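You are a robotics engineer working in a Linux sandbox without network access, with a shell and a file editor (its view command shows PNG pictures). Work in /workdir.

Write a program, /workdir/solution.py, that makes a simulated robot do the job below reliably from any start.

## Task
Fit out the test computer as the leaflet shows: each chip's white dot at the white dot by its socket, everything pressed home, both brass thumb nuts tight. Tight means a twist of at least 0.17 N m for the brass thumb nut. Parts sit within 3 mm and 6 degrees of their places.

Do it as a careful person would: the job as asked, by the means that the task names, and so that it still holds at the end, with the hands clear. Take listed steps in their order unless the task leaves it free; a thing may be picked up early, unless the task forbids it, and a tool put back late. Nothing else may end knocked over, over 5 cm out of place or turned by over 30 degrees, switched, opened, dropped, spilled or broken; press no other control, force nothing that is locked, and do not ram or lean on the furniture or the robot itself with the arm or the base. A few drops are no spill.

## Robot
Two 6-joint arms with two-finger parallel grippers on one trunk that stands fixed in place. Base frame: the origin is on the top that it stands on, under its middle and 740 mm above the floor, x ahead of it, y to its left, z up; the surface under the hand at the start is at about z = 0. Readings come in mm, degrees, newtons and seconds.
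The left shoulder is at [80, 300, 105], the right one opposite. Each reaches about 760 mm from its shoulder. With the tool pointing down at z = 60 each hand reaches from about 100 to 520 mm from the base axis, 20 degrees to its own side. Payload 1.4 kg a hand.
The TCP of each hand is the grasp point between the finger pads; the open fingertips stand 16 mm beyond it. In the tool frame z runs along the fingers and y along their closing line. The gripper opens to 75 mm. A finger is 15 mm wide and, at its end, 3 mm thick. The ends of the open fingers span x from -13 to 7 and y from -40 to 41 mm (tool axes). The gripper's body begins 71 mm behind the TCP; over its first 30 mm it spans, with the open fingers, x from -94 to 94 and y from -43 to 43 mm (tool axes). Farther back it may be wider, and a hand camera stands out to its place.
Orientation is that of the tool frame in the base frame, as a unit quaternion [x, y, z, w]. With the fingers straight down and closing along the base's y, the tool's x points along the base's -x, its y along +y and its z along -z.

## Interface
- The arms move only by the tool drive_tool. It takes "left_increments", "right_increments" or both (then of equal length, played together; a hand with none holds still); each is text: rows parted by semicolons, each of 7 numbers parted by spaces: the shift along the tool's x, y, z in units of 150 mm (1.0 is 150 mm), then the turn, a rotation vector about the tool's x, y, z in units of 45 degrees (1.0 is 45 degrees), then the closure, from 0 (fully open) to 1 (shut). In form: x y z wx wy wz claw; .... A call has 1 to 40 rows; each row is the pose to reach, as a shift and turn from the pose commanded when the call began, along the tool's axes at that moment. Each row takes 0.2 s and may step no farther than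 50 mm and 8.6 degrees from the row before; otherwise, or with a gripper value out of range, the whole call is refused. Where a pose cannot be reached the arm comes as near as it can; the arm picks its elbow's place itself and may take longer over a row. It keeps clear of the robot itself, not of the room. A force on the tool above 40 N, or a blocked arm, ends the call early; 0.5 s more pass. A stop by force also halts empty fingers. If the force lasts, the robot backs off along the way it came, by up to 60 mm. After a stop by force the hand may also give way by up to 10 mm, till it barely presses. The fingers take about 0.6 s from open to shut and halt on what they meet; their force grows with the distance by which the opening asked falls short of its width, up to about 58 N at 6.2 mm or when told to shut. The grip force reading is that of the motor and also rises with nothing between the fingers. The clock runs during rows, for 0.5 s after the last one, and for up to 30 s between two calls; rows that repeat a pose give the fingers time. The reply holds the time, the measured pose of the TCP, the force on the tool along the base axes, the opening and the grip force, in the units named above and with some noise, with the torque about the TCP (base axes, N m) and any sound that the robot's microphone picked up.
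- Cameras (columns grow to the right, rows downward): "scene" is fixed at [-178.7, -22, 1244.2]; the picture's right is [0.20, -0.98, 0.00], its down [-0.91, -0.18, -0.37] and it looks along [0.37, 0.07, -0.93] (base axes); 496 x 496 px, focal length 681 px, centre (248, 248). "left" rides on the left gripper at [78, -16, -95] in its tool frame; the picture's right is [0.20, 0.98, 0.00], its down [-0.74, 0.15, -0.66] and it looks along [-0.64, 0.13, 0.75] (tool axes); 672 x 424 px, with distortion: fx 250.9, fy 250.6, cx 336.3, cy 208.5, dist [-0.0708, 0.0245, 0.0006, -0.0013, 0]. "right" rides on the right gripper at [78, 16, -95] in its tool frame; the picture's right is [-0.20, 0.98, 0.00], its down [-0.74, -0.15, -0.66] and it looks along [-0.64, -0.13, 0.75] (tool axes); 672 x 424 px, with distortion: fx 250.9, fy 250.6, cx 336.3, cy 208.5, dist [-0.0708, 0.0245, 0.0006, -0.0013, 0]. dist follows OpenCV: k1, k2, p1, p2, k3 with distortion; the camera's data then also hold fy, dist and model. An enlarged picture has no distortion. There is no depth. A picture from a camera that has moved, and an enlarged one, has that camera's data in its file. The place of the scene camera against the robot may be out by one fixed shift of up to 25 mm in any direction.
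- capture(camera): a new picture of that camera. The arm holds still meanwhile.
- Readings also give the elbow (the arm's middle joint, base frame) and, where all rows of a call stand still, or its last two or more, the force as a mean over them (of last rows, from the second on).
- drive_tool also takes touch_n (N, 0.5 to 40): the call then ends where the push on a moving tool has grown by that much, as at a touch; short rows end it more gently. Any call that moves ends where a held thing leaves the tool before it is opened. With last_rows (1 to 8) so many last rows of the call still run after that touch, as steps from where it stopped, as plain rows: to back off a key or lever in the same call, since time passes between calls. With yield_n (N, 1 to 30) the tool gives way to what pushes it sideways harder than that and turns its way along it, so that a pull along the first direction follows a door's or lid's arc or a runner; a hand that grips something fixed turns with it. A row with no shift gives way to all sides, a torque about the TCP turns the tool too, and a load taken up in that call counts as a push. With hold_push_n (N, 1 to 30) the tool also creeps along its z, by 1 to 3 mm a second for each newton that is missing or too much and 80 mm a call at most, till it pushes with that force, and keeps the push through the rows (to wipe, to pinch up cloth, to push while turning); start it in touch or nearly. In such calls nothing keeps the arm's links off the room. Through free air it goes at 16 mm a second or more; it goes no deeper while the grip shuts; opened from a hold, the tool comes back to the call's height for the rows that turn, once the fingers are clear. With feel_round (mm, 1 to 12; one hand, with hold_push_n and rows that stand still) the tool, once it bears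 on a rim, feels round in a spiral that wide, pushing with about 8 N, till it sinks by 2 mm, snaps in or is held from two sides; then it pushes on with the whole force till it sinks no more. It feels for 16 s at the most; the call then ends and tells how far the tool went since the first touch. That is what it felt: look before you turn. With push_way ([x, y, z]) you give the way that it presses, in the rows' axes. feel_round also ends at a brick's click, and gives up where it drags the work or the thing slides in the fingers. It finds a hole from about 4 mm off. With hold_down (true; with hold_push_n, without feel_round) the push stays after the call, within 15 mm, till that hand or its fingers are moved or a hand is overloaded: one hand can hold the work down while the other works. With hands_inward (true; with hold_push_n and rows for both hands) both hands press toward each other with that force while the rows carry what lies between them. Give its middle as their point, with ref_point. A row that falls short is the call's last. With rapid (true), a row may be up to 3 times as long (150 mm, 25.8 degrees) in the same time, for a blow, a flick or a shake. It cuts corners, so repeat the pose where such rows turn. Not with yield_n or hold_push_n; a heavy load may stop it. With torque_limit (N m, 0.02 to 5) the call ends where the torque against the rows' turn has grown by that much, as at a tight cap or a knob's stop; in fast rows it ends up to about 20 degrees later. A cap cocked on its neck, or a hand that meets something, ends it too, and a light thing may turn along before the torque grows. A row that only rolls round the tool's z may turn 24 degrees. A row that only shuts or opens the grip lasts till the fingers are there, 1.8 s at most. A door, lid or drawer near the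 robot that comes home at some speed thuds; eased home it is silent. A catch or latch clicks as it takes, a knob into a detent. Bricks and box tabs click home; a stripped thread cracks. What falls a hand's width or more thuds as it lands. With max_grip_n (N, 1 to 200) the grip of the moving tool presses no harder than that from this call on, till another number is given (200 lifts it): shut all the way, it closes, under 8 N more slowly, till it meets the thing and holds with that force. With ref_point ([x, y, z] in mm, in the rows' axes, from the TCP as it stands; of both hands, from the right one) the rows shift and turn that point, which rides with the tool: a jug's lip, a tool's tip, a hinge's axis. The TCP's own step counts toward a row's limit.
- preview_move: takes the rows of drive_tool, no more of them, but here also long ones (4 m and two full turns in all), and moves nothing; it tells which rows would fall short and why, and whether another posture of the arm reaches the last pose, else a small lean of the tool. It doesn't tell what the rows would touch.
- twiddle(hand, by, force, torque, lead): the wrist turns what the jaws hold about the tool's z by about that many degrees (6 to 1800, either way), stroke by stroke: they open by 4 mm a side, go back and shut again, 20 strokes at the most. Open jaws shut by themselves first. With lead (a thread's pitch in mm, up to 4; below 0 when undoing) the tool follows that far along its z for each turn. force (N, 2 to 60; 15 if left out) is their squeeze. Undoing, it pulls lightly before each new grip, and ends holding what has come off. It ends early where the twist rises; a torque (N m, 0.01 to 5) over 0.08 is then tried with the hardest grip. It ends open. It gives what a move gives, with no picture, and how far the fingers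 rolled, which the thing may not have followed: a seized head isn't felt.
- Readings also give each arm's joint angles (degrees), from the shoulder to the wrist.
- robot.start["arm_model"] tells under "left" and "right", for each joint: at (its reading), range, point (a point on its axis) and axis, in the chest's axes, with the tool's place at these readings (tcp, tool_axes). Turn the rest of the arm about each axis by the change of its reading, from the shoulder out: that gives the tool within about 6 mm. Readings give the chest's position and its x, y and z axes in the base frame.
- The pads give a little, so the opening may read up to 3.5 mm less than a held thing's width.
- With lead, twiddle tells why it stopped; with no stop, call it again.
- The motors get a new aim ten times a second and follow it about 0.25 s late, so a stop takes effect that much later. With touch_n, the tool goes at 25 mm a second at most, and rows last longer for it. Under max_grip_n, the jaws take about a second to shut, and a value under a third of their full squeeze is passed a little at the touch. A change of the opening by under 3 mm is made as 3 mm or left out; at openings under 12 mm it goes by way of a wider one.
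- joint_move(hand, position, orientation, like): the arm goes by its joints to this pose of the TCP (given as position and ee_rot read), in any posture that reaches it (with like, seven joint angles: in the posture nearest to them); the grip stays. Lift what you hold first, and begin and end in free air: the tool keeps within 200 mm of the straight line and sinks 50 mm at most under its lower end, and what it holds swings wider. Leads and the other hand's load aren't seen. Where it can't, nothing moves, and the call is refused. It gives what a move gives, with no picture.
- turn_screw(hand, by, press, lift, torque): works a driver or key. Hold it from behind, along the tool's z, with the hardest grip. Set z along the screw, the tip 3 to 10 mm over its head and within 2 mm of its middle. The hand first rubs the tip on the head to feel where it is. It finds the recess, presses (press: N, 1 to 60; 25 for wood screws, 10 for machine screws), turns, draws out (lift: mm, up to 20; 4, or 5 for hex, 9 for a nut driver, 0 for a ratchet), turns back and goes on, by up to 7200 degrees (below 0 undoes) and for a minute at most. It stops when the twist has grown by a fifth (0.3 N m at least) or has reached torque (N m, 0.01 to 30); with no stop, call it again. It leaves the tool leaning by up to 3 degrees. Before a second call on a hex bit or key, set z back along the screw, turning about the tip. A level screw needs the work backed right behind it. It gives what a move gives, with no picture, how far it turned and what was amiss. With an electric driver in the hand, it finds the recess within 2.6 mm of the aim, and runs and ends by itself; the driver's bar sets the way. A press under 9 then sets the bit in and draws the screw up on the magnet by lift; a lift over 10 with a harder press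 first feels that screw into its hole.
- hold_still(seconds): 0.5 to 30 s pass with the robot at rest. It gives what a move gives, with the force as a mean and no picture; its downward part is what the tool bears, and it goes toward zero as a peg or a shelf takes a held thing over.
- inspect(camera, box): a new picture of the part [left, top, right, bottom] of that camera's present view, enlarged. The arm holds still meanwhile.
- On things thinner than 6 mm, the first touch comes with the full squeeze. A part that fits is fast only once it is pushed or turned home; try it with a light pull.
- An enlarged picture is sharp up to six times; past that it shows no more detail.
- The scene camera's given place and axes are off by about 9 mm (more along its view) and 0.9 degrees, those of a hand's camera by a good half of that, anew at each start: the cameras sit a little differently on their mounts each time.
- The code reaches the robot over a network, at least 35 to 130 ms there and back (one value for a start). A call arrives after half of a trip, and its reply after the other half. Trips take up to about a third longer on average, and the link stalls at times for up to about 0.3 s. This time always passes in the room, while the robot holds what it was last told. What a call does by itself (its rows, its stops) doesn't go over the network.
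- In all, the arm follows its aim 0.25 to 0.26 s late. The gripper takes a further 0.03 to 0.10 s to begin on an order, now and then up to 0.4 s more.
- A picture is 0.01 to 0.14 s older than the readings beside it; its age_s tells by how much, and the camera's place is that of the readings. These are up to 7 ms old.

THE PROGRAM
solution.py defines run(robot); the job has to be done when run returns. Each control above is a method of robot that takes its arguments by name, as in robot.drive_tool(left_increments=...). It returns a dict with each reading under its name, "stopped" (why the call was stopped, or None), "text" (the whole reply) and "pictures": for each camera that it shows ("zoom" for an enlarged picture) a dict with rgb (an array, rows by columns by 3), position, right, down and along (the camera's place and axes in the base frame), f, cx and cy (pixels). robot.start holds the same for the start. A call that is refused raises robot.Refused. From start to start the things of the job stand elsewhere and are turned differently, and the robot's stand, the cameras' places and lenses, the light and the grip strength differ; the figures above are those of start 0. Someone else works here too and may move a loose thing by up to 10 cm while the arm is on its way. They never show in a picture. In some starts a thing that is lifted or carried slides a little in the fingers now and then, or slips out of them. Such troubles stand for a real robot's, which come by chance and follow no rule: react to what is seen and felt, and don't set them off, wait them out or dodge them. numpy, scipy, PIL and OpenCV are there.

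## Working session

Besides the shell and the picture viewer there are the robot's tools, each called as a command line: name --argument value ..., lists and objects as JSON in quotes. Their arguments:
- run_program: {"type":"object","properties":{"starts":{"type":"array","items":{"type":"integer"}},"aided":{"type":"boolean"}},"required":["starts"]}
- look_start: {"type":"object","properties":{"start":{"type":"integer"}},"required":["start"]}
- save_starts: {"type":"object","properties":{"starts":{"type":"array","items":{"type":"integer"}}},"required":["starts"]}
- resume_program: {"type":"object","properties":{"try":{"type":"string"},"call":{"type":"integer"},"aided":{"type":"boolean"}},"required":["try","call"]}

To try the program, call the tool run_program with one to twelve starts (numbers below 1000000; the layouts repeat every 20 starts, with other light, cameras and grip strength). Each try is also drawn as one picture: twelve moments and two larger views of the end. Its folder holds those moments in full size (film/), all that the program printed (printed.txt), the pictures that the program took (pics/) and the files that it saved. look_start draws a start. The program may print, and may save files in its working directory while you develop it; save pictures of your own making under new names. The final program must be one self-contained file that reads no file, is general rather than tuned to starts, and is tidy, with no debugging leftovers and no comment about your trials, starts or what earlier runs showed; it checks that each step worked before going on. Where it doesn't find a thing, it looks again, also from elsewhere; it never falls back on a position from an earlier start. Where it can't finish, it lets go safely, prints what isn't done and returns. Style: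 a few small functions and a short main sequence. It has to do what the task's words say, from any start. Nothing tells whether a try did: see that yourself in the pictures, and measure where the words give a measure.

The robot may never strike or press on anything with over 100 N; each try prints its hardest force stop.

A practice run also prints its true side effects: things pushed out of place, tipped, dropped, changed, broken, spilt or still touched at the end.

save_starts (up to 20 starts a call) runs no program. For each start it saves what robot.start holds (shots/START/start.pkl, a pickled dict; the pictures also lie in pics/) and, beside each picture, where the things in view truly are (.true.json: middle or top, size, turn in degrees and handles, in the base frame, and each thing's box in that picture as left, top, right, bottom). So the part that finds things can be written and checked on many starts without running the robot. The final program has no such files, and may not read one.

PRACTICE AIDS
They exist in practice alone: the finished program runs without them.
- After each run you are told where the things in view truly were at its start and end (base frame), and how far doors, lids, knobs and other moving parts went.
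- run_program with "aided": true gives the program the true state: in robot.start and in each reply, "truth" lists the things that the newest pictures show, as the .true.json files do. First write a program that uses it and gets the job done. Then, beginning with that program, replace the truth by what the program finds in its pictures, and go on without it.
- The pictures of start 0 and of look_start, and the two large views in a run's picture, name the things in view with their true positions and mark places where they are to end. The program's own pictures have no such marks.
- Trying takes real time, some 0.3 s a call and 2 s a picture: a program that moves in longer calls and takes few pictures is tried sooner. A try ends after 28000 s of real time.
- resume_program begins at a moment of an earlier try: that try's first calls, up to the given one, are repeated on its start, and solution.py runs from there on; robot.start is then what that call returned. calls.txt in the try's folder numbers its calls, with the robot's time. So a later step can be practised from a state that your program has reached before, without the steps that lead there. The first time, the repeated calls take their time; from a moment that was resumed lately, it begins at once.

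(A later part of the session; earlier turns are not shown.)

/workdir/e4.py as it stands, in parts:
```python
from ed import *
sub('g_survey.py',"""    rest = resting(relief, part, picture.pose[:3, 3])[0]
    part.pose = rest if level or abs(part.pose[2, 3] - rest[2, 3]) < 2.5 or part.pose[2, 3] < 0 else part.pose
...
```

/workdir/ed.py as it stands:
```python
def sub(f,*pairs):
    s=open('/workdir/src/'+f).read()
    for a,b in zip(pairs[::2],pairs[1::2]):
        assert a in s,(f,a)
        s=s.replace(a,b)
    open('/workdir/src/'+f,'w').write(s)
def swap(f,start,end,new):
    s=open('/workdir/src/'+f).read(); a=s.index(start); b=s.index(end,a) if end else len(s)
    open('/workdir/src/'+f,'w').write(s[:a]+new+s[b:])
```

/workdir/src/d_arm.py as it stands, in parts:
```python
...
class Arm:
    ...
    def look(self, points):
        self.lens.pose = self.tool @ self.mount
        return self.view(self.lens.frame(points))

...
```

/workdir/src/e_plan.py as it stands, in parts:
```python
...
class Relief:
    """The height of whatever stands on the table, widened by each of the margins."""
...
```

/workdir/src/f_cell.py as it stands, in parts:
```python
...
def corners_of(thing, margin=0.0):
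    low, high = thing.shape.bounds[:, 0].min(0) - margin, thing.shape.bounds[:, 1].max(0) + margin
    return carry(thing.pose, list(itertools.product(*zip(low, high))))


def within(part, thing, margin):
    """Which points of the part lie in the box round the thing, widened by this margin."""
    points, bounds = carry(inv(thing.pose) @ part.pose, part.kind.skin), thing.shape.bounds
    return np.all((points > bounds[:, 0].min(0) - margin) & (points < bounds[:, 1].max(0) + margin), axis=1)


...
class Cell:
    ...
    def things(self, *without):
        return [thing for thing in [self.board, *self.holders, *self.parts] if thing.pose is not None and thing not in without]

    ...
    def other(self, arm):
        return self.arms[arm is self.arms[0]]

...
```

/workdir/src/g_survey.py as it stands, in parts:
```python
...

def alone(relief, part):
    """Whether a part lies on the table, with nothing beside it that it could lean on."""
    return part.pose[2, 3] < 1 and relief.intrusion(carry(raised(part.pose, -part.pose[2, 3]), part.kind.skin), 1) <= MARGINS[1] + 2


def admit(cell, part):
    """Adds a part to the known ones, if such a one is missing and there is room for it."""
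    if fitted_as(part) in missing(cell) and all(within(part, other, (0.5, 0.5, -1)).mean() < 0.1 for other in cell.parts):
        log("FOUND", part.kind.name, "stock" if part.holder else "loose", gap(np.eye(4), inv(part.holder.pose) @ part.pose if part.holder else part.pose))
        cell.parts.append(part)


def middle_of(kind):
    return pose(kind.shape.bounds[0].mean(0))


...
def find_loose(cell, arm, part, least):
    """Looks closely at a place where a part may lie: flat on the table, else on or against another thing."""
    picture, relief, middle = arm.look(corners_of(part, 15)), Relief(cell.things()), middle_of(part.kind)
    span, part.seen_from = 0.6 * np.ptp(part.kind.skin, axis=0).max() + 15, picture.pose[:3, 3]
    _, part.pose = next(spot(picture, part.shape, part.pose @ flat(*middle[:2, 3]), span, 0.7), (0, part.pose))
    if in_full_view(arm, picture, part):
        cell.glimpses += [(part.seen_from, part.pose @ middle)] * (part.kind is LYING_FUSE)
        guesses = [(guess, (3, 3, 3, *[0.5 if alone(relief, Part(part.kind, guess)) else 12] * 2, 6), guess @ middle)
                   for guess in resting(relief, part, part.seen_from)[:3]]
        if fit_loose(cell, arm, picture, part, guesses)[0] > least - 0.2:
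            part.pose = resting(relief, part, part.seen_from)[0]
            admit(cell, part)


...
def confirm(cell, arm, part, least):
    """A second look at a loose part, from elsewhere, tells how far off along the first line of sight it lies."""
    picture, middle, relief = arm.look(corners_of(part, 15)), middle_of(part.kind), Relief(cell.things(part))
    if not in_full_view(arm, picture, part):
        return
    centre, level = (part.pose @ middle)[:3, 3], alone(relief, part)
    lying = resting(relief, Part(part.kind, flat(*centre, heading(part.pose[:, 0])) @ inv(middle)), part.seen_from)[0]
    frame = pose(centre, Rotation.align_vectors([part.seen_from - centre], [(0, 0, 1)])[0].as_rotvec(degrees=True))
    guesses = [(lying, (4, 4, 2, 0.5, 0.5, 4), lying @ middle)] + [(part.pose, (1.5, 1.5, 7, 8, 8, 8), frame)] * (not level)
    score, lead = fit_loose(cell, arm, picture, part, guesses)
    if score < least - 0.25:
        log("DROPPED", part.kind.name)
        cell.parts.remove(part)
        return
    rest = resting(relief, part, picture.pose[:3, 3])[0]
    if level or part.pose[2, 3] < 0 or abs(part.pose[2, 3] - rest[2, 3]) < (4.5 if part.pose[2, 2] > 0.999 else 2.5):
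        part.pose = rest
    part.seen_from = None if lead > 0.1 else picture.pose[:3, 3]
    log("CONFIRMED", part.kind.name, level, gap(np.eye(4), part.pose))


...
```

```bash
cd /workdir && ls -d runs/*start16 runs/*start36 runs/*start56 runs/*start76 runs/*start96 runs/*start1[13579]6 runs/*start2[13]6 2>/dev/null; for d in $(ls -d runs/0[6-9]*start{16,36,56,76,96,116,136,156,176,236} 2>/dev/null); do echo "== $d"; grep -h "clamp bar\|MOVE fuse\|TROUBLE\|dragged\|CONFIRMED fuse\|STEP [5678] " $d/printed.txt | grep -v "score \|sight" | cut -c1-190 | head -24; done | head -170; sed -n 55,131p src/b_models.py
```

```text
runs/005_start16
runs/038_start16
runs/040_start16
runs/041_start16
runs/064_start16
runs/066_start16
runs/070_start76
runs/073_start96
runs/076_start116
runs/077_start136
runs/078_start156
runs/080_start176
runs/086_start216
runs/086_start236
== runs/064_start16
== runs/066_start16
== runs/070_start76
== runs/073_start96
== runs/076_start116
== runs/077_start136
== runs/078_start156
== runs/080_start176
== runs/086_start236

@dataclass(eq=False)
class Kind:
    """A kind of part, standing on z = 0; it is gripped across y."""
    name: str
    solids: list
    bite: float             # height of the fingertips when it is gripped
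    depth: float = 0.0      # how far it sinks into its seat
    offsets: tuple = (0,)   # where along x it may be gripped
    turns: tuple = (0,)     # the ways round it may go
    push: float = 3.0       # the force that takes it home
    home: float = 1.0       # how far it may then seem to stand out

    def __post_init__(self):
        self.shape, self.skin = Shape(self.solids, 0.7), skin(self.solids, 2.5)
        self.height = self.shape.bounds[:, 1, 2].max()
        gripped = self.shape.bounds[self.shape.bounds[:, 1, 2] > self.bite, :, :2].reshape(-1, 2)
        (self.length, self.width), self.middle = np.ptp(gripped, axis=0), (gripped.min(0) + gripped.max(0)) / 2


def chip(name, length, top, paint, *marks):
    solids = [box(0, 0, 2.5, top, length, 13.7, paint), drum(3.4 - length / 2, 0, top, top + 0.05, 5.2, WHITE), *marks]
    pins = [box(0, y, 0, 6, length - 1.5, 1, VAGUE) for y in (-7.4, 7.4)]
    return Kind(name, solids + pins, 3.4, 2.5, (0, -length / 5, length / 5), push=18, home=1.2)


def card(name, paint):
    chips = [box(x, -2.1, z - 4.4, z + 4.4, length, 2.6, VAGUE)
             for x, z, length in ((-26, 39, 34), (21, 39, 19), (-30, 23, 19), (-2, 23, 19), (28, 23, 24))]
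    solids = [box(0, 0, 7.2, 68, 100, 1.6, (*paint[:3], 1)), box(0, 0, 0, 7.2, 68, 1.6, VAGUE)]
    return Kind(name, solids + chips, 50, 7.2, (0, -15, 15, -30, 30), push=26, home=2)


def rounded(length, width, radius, height, paint):
    corners = [drum(i * (length / 2 - radius), j * (width / 2 - radius), 0, height, 2 * radius, paint)[0] for i in (-1, 1) for j in (-1, 1)]
    return np.concatenate(corners), paint


PROCESSOR, VIDEO = chip("processor", 50.6, 7.6, BLACK), chip("video chip", 50.6, 7.6, PLUM)
ROM = chip("ROM", 35.3, 7.6, MAUVE, drum(-4.1, 0, 7.6, 7.65, 7.5, (165, 180, 190, 0)))
CLOCK = chip("clock chip", 30.2, 12.6, BLUE)
CHIPS = PROCESSOR, VIDEO, ROM, CLOCK
FUSE = Kind("fuse", [box(0, 0, 6.4, 16.7, 4.1, 18, VIOLET), box(0, 0, 16.7, 18.7, 5.1, 19.1, VIOLET)]
            + [box(0, y, 0, 6.4, 0.7, 5.4, TIN) for y in (-4.9, 4.9)], 15, 6.4, turns=(0, 180), push=20, home=2.2)
FUSE_HEAD = flat(0, 0, 17.7)
LIE = pose((0, 0, 2.55), (0, -87.2, 0)) @ inv(FUSE_HEAD)
LYING_FUSE = Kind("fuse", [(carry(LIE, corners), paint) for corners, paint in FUSE.solids], 0.3, offsets=(5, 0))
SINK = Kind("heat sink", [box(0, 0, 3.7, 4.9, 53.7, 19, STEEL), box(0, 0, 0, 3.7, 53.8, 19.1, VAGUE)]
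            + [box(0, 3.52 * (k - 2.5), 4.9, 12.9, 53.7, 1.4, STEEL) for k in range(6)], 0.3, 1.6, (0, -10, 10, -19, 19), (0, 180), 18, 0.5)
MEMORY = Kind("memory module", [box(0, 0, 5.2, 24.5, 89, 1.3, GREEN), box(0, 0, 0, 5.2, 74, 1.3, VAGUE)]
              + [box(10.64 * (k - 3.5), -1.9, 9.4, 22.4, 7.5, 2.5, BLACK) for k in range(8)], 12, 5.2, (0, -15, 15), push=22, home=2)
CARDS = card("red card", RED), card("yellow card", YELLOW), card("blue card", BLUE)
BAR = Kind("clamp bar", [rounded(118, 18, 4, 7.8, BLACK)] + [drum(x, 0, 7.8, 7.85, 7, (90, 85, 70, 1)) for x in (-49, 49)],
           1.5, 15, (0, -15, 15), (0, 180), home=3.5)
NUT = Kind("thumb nut", [drum(0, 0, 4.7, 13, 22.4, BRASS, 24), drum(0, 0, 0, 4.7, 11.4, BRASS), drum(0, 0, 13, 13.05, 6.4, (60, 45, 20, 1))],
           0.3, 7, turns=tuple(range(0, 360, 20)))

FUSE_PLACES = [flat(x, -76, 16.3, 90) for x in (-26, 16)]
# What goes where on the board, in the leaflet's order.
SEATS = ([(kind, flat(x, y, 16.2)) for kind, (x, y, _) in zip((PROCESSOR, VIDEO, ROM, ROM, CLOCK), SOCKETS)]
         + [(FUSE, place) for place in FUSE_PLACES] + [(SINK, flat(-16, -38, 22.3))]
         + [(MEMORY, flat(68, 14 + 24 * k, 16.3)) for k in (3, 2, 1, 0)]
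         + [(kind, flat(-55, 72 - 26 * k, 18.2)) for k, kind in enumerate(CARDS)]
         + [(BAR, flat(-55, 46, 86.4, 90))] + [(NUT, flat(*post, 94.2)) for post in POSTS])

# Where parts may stand in the holders.
STRIPS = [flat(x, -71 + 45 * k, 11.5, turn) for k in range(3) for x in (-36, -12, 12, 36) for turn in (0, 180)]
MEMORY_SLOTS = [pose((0, -95 + 28 * k, 7.5), (2, 0, 0)) for k in range(4)]
CARD_SLOTS = [pose((0, 25 + 34 * k, 7.5), (1.5, 0, 0)) for k in range(3)]
STOCK = {TRAY: list(itertools.product(CHIPS, STRIPS)),
         RACK: [*itertools.product([MEMORY], MEMORY_SLOTS), *itertools.product(CARDS, CARD_SLOTS)]}
PLAY = {TRAY: (5, 0.5, 0.1, 0.2, 0.2, 1), RACK: (0.7, 0.3, 0.1, 1, 0.1, 0.3)}
COVER = {TRAY: Shape([box(x, y, 14, 19, length, 16, VAGUE) for x, y, length in ((-40, -71, 36), (33, -71, 50), (-34, -26, 36), (34, -26, 30), (-8, 19, 50))], 20),
         RACK: Shape([(carry(slot, kind.shape.corners[0]), VAGUE) for kind, slot in STOCK[RACK]], 20)}


@dataclass(eq=False)
```

```bash
cd /workdir && cat lg.py; ls runs/080_start176; for r in 070_start76 073_start96 076_start116 077_start136 078_start156 080_start176 086_start236 086_start216; do echo "== $r"; python lg.py $r 0 5000 2>/dev/null | grep "clamp bar\|MOVE fuse\|TROUBLE\|dragged\|CONFIRMED fuse\|STEP [578] \|gripped.* 1[78]\.[0-9]$" | grep -v "score \|sight" | cut -c1-150 | head -17; done
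```

```text
import sys,re,glob
run=glob.glob('/workdir/runs/'+sys.argv[1])[0]; a,b=int(sys.argv[2]),int(sys.argv[3]); skip=sys.argv[4].split(',') if len(sys.argv)>4 else []
for l in open(run+'/log.txt'):
    w=l.split()
    if w and w[0].isdigit() and a<=int(w[0])<=b and not any(s in l for s in skip):
        l=re.sub(r'(\d\.\d\d)\d+',r'\1',re.sub(r'\s+',' ',' '.join([w[0]]+w[2:]))).replace('[ ','[').replace('. ',' ').replace('.]',']'); print(l[:200])
calls.txt
cell.pkl
cell_1042.pkl
cell_1175.pkl
cell_129.pkl
cell_161.pkl
cell_191.pkl
cell_223.pkl
cell_260.pkl
cell_290.pkl
cell_390.pkl
cell_490.pkl
cell_536.pkl
cell_569.pkl
cell_608.pkl
cell_648.pkl
cell_680.pkl
cell_720.pkl
cell_765.pkl
cell_805.pkl
cell_874.pkl
drives.pkl
film
film.png
fits.pkl
log.txt
pics
printed.txt
seated.pkl
solution.py
== 070_start76
66 FOUND clamp bar loose [484.37 39.9 0.08 0.26 -0.05 -90.2 ]
82 CONFIRMED fuse False [490.99 -1.7 9.91 -6.42 -1.31 -111.5 ]
87 CONFIRMED clamp bar False [484.44 40.39 0.48 0.82 -1.05 -90.21]
88 CONFIRMED fuse False [491.65 -1.28 8.53 -1.02 -5.24 -111.55]
89 CONFIRMED fuse True [456.3 94 -0.08 0.21 -0.17 94.6 ]
276 STEP 5 fuse
276 MOVE fuse left False grip 13.77 [456.3 94 -0.08 0.21 -0.17 94.6 ] [-329.11 -133 ] tilt 26.99 [9.15 0 16.83]
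285 gripped [0.13 -0 0.29 0 0.14 -0 ] 18.0
291 MOVE fuse right True grip 6.53 [127.18 -39 0 0 0 30 ] [120.4 94.24] tilt -1.40e-14 [1 0 16.3]
306 gripped [-1.43 0 0.47 -0 -0.25 0 ] 18.0
382 MOVE fuse right False grip 13.03 [491.65 -1.28 8.53 -1.02 -5.24 -111.55] [-328.96 -3.23] tilt -29.99 [8.24 -0 17.66]
392 gripped [-0.52 -0 -1.12 0 -0.41 -0 ] 17.9
398 MOVE fuse right True grip 3.98 [162.69 -4.52 0 0 0 -60 ] [84.27 17.76] tilt -1.40e-14 [-1 0 16.3]
411 gripped [-0.45 0 0.45 -0 0.04 -0 ] 17.9
467 STEP 7 heat sink
472 TROUBLE Lost('the heat sink is not where it was')
496 gripped [-0.46 0 0.59 0 -0.38 0 ] 18.5
== 073_start96
== 076_start116
66 FOUND clamp bar loose [484.73 37.88 0.13 0.3 0.05 -90.37]
78 CONFIRMED clamp bar False [485.1 38.56 0.54 -0.19 0.25 -90.32]
80 CONFIRMED fuse False [492.94 -4.8 5.09 -0.08 -0.21 -110.91]
81 CONFIRMED fuse True [456.99 91.71 -0.14 -0.05 -0.01 94.48]
298 STEP 5 fuse
298 MOVE fuse left False grip 12.91 [456.99 91.71 -0.14 -0.05 -0.01 94.48] [-329.67 -131.25] tilt 26.99 [9.15 0 16.83]
308 gripped [-0.16 -0 0.36 0 -0.03 -0 ] 18.0
314 MOVE fuse left True grip 5.64 [127.32 -39.55 0 0 0 30 ] [120.78 93.75] tilt -1.40e-14 [-1 0 16.3]
323 gripped [-1.05 -0 0.13 -0 0.22 0 ] 17.8
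387 MOVE fuse right False grip 14.07 [492.94 -4.8 5.09 -0.08 -0.21 -110.91] [-329.98 -0.41] tilt -30.00 [8.24 -0.01 17.66]
400 gripped [1.22 -2.14 2.19 7.51 -0.06 12.99] 17.8
406 MOVE fuse left True grip 4.09 [162.97 -5.21 0 -0 -0 -150 ] [84.34 17.42] tilt -1.40e-14 [1 0 16.3]
418 gripped [-0.46 0 0.18 -0 0.27 0 ] 17.8
479 STEP 7 heat sink
488 gripped [-0.72 0 0.62 -0 -0.37 -0 ] 18.4
505 gripped [-1.28 0 0.55 -0 -0.08 -0 ] 18.4
531 STEP 8 memory module
== 077_start136
67 FOUND clamp bar loose [485.19 38.37 -0.09 0.09 -0.19 -90.48]
80 CONFIRMED fuse False [492.57 -2.87 7.71 -0.06 -0.15 -110.73]
91 CONFIRMED clamp bar False [485.3 38.65 0.42 2.03 -2.21 -90.44]
92 CONFIRMED fuse True [457.2 92.48 -0.08 0.07 0.04 94.35]
279 STEP 5 fuse
279 MOVE fuse left False grip 12.67 [457.2 92.48 -0.08 0.07 0.04 94.35] [-329.91 -131.81] tilt 19.99 [8.03 0 17.05]
292 gripped [1.44 -0 0.71 0 0.15 -0 ] 18.0
298 MOVE fuse right True grip 6.46 [127.29 -39.33 0 0 0 30 ] [120.67 93.89] tilt -1.40e-14 [1 0 16.3]
314 gripped [-0.9 0 0.71 -0 0.11 0 ] 18.0
381 MOVE fuse right False grip 14.18 [492.57 -2.87 7.71 -0.06 -0.15 -110.73] [-329.66 -2.08] tilt -30.00 [8.24 -0.01 17.66]
390 gripped [-0.55 -2.14 -2.35 7.56 -0.5 12.96] 17.6
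392 fit#261 stays clamp bar 0.09 n=333 [-0.9 1.1 2.3 0.2 0 -0.1] 0.7s
394 TROUBLE Lost('the clamp bar is not where it was')
408 FOUND clamp bar loose [470.12 44.99 -0.08 0.14 -0.3 -111.98]
413 CONFIRMED clamp bar True [470.2 45.12 -0.18 0.09 -0.14 -111.99]
413 MOVE fuse left False DRAG 7.07 [491.95 -5.5 3.56 -0.31 -0.4 -97.36] [6.08 34.47] tilt 0.39 [8.17 -3.16 20.58]
423 dragged [-0.11 -11.72 1.12 -1.41 -0.62 -0.96] [0.6 -3.2 4.4] [([487.0, 23.0, 3.0], [0.0, 5.0], 172.0, 90), ([239.0, 56.0, 26.0], [17.0, 36.0], 90.
== 078_start156
67 FOUND clamp bar loose [484.75 37.92 0.16 0.3 0.05 -90.38]
80 CONFIRMED clamp bar False [485.02 38.5 0.14 -0.6 0.71 -90.37]
82 CONFIRMED fuse False [492.46 -3.28 8.11 -0.07 -0.36 -111.38]
83 CONFIRMED fuse True [456.79 92.34 -0.18 0.09 -0.03 94.41]
268 STEP 5 fuse
268 MOVE fuse right False grip 12.55 [492.46 -3.28 8.11 -0.07 -0.36 -111.38] [-329.59 -1.76] tilt -20.00 [6.15 -0 17.73]
280 gripped [-0.48 -0 -1.37 0 -0.35 -0 ] 17.8
282 fit#209 stays clamp bar 0.74 n=592 [2.9 -3.1 2 0.2 -0.5 0.1] 0.7s
287 MOVE fuse left True grip 5.66 [162.87 -5.04 0 -0 -0 -150 ] [85.17 59.36] tilt -1.40e-14 [-1 0 16.3]
305 gripped [-0.58 -0 0.15 0 0.29 -0 ] 17.8
369 MOVE fuse left False grip 11.01 [456.79 92.34 -0.18 0.09 -0.03 94.41] [-329.58 -131.69] tilt 23.99 [8.47 0 16.95]
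386 gripped [0.27 0 0.39 -0 0.34 0 ] 18.2
392 MOVE fuse left True grip 4.09 [127.2 -39.35 0 0 0 30 ] [120.02 51.68] tilt -1.40e-14 [-1 0 16.3]
407 gripped [-0.36 0 0.09 0 0.42 -0 ] 17.8
475 STEP 7 heat sink
484 gripped [-1.48 -0 1.2 -0 -0.05 -0 ] 18.5
499 gripped [-1.73 0 0.26 -0 0.04 0 ] 18.5
== 080_start176
89 CONFIRMED fuse True [498.02 -10.73 -0.16 0.15 -0.69 -111.37]
90 CONFIRMED fuse True [456.8 91.6 -0.07 0.36 0.19 93.88]
91 FOUND clamp bar loose [482.22 39.82 4.19 0.45 -0.6 -90.46]
107 CONFIRMED clamp bar False [491.64 54.51 23.99 7.56 -7.81 -90.05]
290 STEP 5 fuse
290 MOVE fuse left False DRAG 6.09 [456.8 91.6 -0.07 0.36 0.19 93.88] [6.08 34.47] tilt -0.18 [11.26 1.33 20.56]
298 dragged [-3.08 -4.43 -4.27 -0.02 1.12 -0.28] [2 -1.1 3.3] [([482.0, -5.0, 11.0], [8.0, 13.0], 159.0, 90), ([448.0, 131.0, 3.0], [0.0, 5.0], 5.0, 9
310 CONFIRMED fuse True [452.46 125.68 -0.17 0.18 0 90.51]
310 MOVE fuse left True grip 7.35 [452.46 125.68 -0.17 0.18 0 90.51] [-204.13 -71.15] tilt -1.40e-14 [1 0 16.3]
323 gripped [0.84 -0 0.08 0 -0.13 -0 ] 17.9
390 MOVE fuse right False grip 13.99 [498.02 -10.73 -0.16 0.15 -0.69 -111.37] [-334.79 5.82] tilt -30.00 [8.24 -0.01 17.66]
404 gripped [0.73 -2.14 -0.26 7.49 0.13 13 ] 18.2
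410 MOVE fuse left True grip 4.13 [163.23 -4.91 0 0 0 -60 ] [84.34 17.45] tilt -1.40e-14 [1 0 16.3]
429 gripped [-1.12 -0 0.51 0 -0.21 -0 ] 18.1
490 STEP 7 heat sink
503 gripped [-0.39 -0 0.54 0 -0.78 0 ] 18.6
518 gripped [-0.15 -0 0.43 0 0.25 -0 ] 18.6
== 086_start236
68 FOUND clamp bar loose [485.17 38.66 -0.13 0.29 -0.35 -90.4 ]
76 CONFIRMED clamp bar False [477.81 42.48 13.11 0.11 -1.57 -90.8 ]
88 CONFIRMED fuse True [456.74 92.54 -0.04 0.3 0.14 93.94]
96 CONFIRMED fuse False [489.91 -0.85 21.82 0.08 -0 -110.73]
301 STEP 5 fuse
301 MOVE fuse left False DRAG 6.09 [456.74 92.54 -0.04 0.3 0.14 93.94] [6.08 34.47] tilt -0.14 [11.26 1.31 20.56]
309 dragged [-3.08 -3.27 -3.65 -0.17 1.25 -0.01] [1.5 -2.9 3.6] [([482.0, -5.0, 11.0], [8.0, 13.0], 159.0, 90), ([449.0, 133.0, 3.0], [0.0, 5.0], 5.0,
321 CONFIRMED fuse True [454.57 126.54 -0.11 0.13 -0.23 91.84]
321 MOVE fuse left True grip 7.49 [454.57 126.54 -0.11 0.13 -0.23 91.84] [-206.4 -71.83] tilt -1.40e-14 [1 0 16.3]
339 gripped [1.22 -0 -0.16 -0 0.35 -0 ] 17.8
420 MOVE fuse right False grip 10.68 [489.91 -0.85 21.82 0.08 -0 -110.73] [-326.76 -3.99] tilt -29.99 [8.24 -0 17.66]
426 TROUBLE Lost('the fuse is not where it was')
438 CONFIRMED fuse False [490.93 5.04 22 0.19 0.11 -111.37]
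452 CONFIRMED fuse False [489.7 -0.61 21.96 0.08 -0.02 -110.76]
452 MOVE fuse right False DRAG 7.67 [489.7 -0.61 21.96 0.08 -0.02 -110.76] [-35 -60.62] tilt 0.03 [11.45 -0.32 20.57]
463 dragged [-11.05 -9.97 -20.82 -3.92 3.52 -0.14] [2.5 0.9 0.7] [([477.0, -11.0, 11.0], [8.0, 13.0], 150.0, 90), ([239.0, 56.0, 26.0], [17.0, 36.0], 
478 FOUND clamp bar loose [480.3 43.12 6.66 1.84 1.28 -89.03]
== 086_start216
69 FOUND clamp bar loose [484.27 38.56 -0.1 0.16 -0.29 -90.57]
83 CONFIRMED clamp bar False [476.62 34.42 12.14 0.08 -0.17 -90.6 ]
85 CONFIRMED fuse False [482.66 -5.53 20 -0.28 -0.02 -112.14]
86 CONFIRMED fuse False [457.04 92.47 -0.28 6.44 -2.37 95 ]
293 STEP 5 fuse
293 MOVE fuse left False DRAG 6.07 [457.04 92.47 -0.28 6.44 -2.37 95 ] [6.08 34.47] tilt 4.51 [10.8 0.3 20.48]
302 dragged [-1.62 -5.64 -3.46 -0.17 0.35 -0.43] [0.2 -1.8 2.8] [([482.0, -5.0, 11.0], [8.0, 13.0], 159.0, 90), ([450.0, 132.0, 3.0], [0.0, 5.0], 5.0,
327 CONFIRMED fuse True [459.67 122.13 -0.16 0.12 0.11 93.37]
327 MOVE fuse left True grip 7.89 [459.67 122.13 -0.16 0.12 0.11 93.37] [-211.3 -67.4] tilt -1.40e-14 [1 0 16.3]
340 gripped [0.97 0 0.12 -0 0.08 0 ] 17.9
407 MOVE fuse right False grip 10.51 [482.66 -5.53 20 -0.28 -0.02 -112.14] [-319.39 0.81] tilt -20.00 [6.15 -0 17.73]
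419 TROUBLE Lost('the fuse is not where it was')
438 CONFIRMED fuse False [489.72 -1.13 20.01 0.04 -0.06 -110.76]
438 MOVE fuse right False DRAG 7.67 [489.72 -1.13 20.01 0.04 -0.06 -110.76] [-35 -60.62] tilt 0.06 [11.46 -0.31 20.57]
452 dragged [-10.54 -7.11 -18.21 -3.29 2.9 -0.32] [1.5 1.8 1.5] [([445.0, -60.0, 11.0], [8.0, 13.0], 164.0, 90), ([239.0, 56.0, 26.0], [17.0, 36.0], -
459 FOUND clamp bar loose [450.28 -17.02 -0.18 0.07 -0.08 -91.95]
464 CONFIRMED fuse False [454.39 -56.98 7.52 -0.33 0.14 -106.55]
```

```bash
cd /workdir && cp -r src old/src_086 && python - <<'EOF'
from ed import *
sub('g_survey.py',
'''def alone(relief, part):''',
'''def bearers(cell, part):
    """The relief of what a part may lie on or against. A fuse is too small to bear anything else."""
    return Relief(cell.things(part, *[other for other in cell.parts if other.kind is LYING_FUSE and part.kind is not LYING_FUSE]))


def alone(relief, part):''',
'''    """Adds a part to the known ones, if such a one is missing and there is room for it."""''',
'''    """Adds a part to the known ones, if such a one is missing and there is room for it. A fuse that would lie inside it is forgotten."""''',
'''        cell.parts.append(part)
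''',
'''        cell.parts = [other for other in cell.parts if other.kind is not LYING_FUSE or within(other, part, -1).mean() < 0.15] + [part]
''',
'''arm.look(corners_of(part, 15)), Relief(cell.things()), middle_of(part.kind)''',
'''arm.look(corners_of(part, 15)), bearers(cell, part), middle_of(part.kind)''',
'''middle_of(part.kind), Relief(cell.things(part))''',
'''middle_of(part.kind), bearers(cell, part)''')
EOF
grep -n "bearers\|within(other" src/*.py; python -c "import core" && echo ok; cat old/sol_full.py; diff solution.py old/sol_full.py && echo same; cat src/e_plan.py | sed -n 1,60p
```

```text
src/g_survey.py:37:def bearers(cell, part):
src/g_survey.py:51:        cell.parts = [other for other in cell.parts if other.kind is not LYING_FUSE or within(other, part, -1).mean() < 0.15] + [part]
src/g_survey.py:113:    picture, relief, middle = arm.look(corners_of(part, 15)), bearers(cell, part), middle_of(part.kind)
src/g_survey.py:133:    picture, middle, relief = arm.look(corners_of(part, 15)), middle_of(part.kind), bearers(cell, part)
ok
import sys; sys.path.insert(0,'/workdir')
from dev import *
RESUME=None
def body(robot):
    if RESUME: cell=resume(robot,*RESUME)
    else: cell=Cell(robot); set_up(cell); checkpoint()
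    done=sum(p.home for p in cell.parts)
    try:
        for k,(kind,place) in list(enumerate(SEATS))[done:]:
            log('STEP',k,kind.name); do_step(cell,kind,place); checkpoint(); done=k+1
    except Trouble as e: print('stopped',e); log('STOPPED',e)
    finally: print('steps done',done)
    stand_back(cell)
def run(robot): harness(robot,body)
same


# ---------------------------------------------------------------- keeping clear

MARGINS = np.array([1, 4, 12, 42])
MAP_CORNER, MAP_SIZE = np.array([-300, -700]), (1100, 1700)
TUCKED = (-20, 85, 70)
PARKED = np.array([0, *TUCKED, 90, 0.0])
SHOWING, WATCHING = np.array([42, 15, 70, 80, 90, 0.0]), np.array([-45, -20, 85, 78, 90, 0.0])    # for the left arm to show, the right to watch
TIP_SKIN = {side: skin(finger(side)[:1], 2) for side in (-1, 1)}
FINGER_SKIN = {side: skin([(np.concatenate([corners for corners, _ in finger(side)[1:]]), BLACK)], 7) for side in (-1, 1)}
BODY_SKIN = skin(PALM + WRIST, 8)
# The left hand's core and one of its fingers, as the robot itself keeps them off its bases and arms.
CORE_SKIN = skin([box(71, -19, -117, -84, 27, 8, BLACK), box(-46, 0, -90, -74, 82, 63, BLACK)], 20)
JAW_SKIN = skin([box(-42, 8, -67, -51, 83, 15, BLACK), box(-18, 1.5, -27, -8, 32, 3, BLACK)], 20)


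class Relief:
    """The height of whatever stands on the table, widened by each of the margins."""

    def __init__(self, things):
        solids = [carry(thing.pose, corners) for thing in things for corners in thing.shape.corners]
        heights = np.zeros(MAP_SIZE, np.float32)
        for corners in sorted(solids, key=lambda corners: corners[:, 2].max()):
            outline = cv2.convexHull(np.rint(16 * (corners[:, :2] - MAP_CORNER)[:, ::-1]).astype(np.int32))
            cv2.fillConvexPoly(heights, outline, corners[:, 2].max(), shift=4)
        self.maps = np.array([cv2.dilate(heights, np.ones((2 * m - 1,) * 2, np.uint8)) + m - 1 for m in MARGINS])

    def intrusion(self, points, level):
        """How deep the deepest of each set of points lies within the margin of that level."""
        x, y = np.moveaxis(np.clip(np.rint(points[..., :2] - MAP_CORNER).astype(int), 0, np.subtract(MAP_SIZE, 1)), -1, 0)
        return np.maximum(self.maps[level, x, y] - points[..., 2], 0).max(-1)


def distance(points, a, b):
    """From the nearest of each set of points to the line from a to b."""
    share = np.clip(((points - a) * (b - a)).sum(-1) / ((b - a) ** 2).sum(-1), 0, 1)
    return norm(points - a - share[..., None] * (b - a), axis=-1).min(-1)


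def placed(tools, points):
    return points @ tools[:, :3, :3].transpose(0, 2, 1) + tools[:, None, :3, 3]


def elbow_room(arm, joints, opening):
    """For each set of true joint angles: by how much the hand stays off the bases and its own upper arm, truly and as read."""
    jaw, both = JAW_SKIN + (0, opening / 2, 0), np.r_[joints, joints - arm.offsets]
    hand = placed(arm.forward(both), np.r_[CORE_SKIN, jaw, jaw * (1, -1, 1)] * (1, np.sign(arm.foot.imag), 1))
    ground = arm.foot + 22 * np.exp(-1j * np.radians(both[:, :1]))
    shoulder = np.stack([ground.real, ground.imag, np.full(ground.shape, SHOULDER[1])], -1)
    room = [norm(np.maximum(abs(abs(hand) - (58, 300, 0)) - (39, 102, 61), 0), axis=2).min(1) - 7,
            norm(hand - shoulder, axis=2).min(1) - 54, distance(hand, shoulder, arm.links(both)[0][:, None]) - 38]
    return np.reshape(room, (6, -1)).min(0)


def intrusion(arm, joints, relief, opening, load=None, wide=False):
    """For each set of true joint angles: how deep hand, load or arm reach into the relief, or into the room
    that is kept round this arm and round the other one, which is parked. Fingertips and load count five times."""
    tools, (elbow, wrist, centre, motor) = arm.forward(joints), arm.links(joints)
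    tips, rest = (np.concatenate([part[side] + (0, side * opening / 2, 0) for side in (-1, 1)]) for part in (TIP_SKIN, FINGER_SKIN))
```

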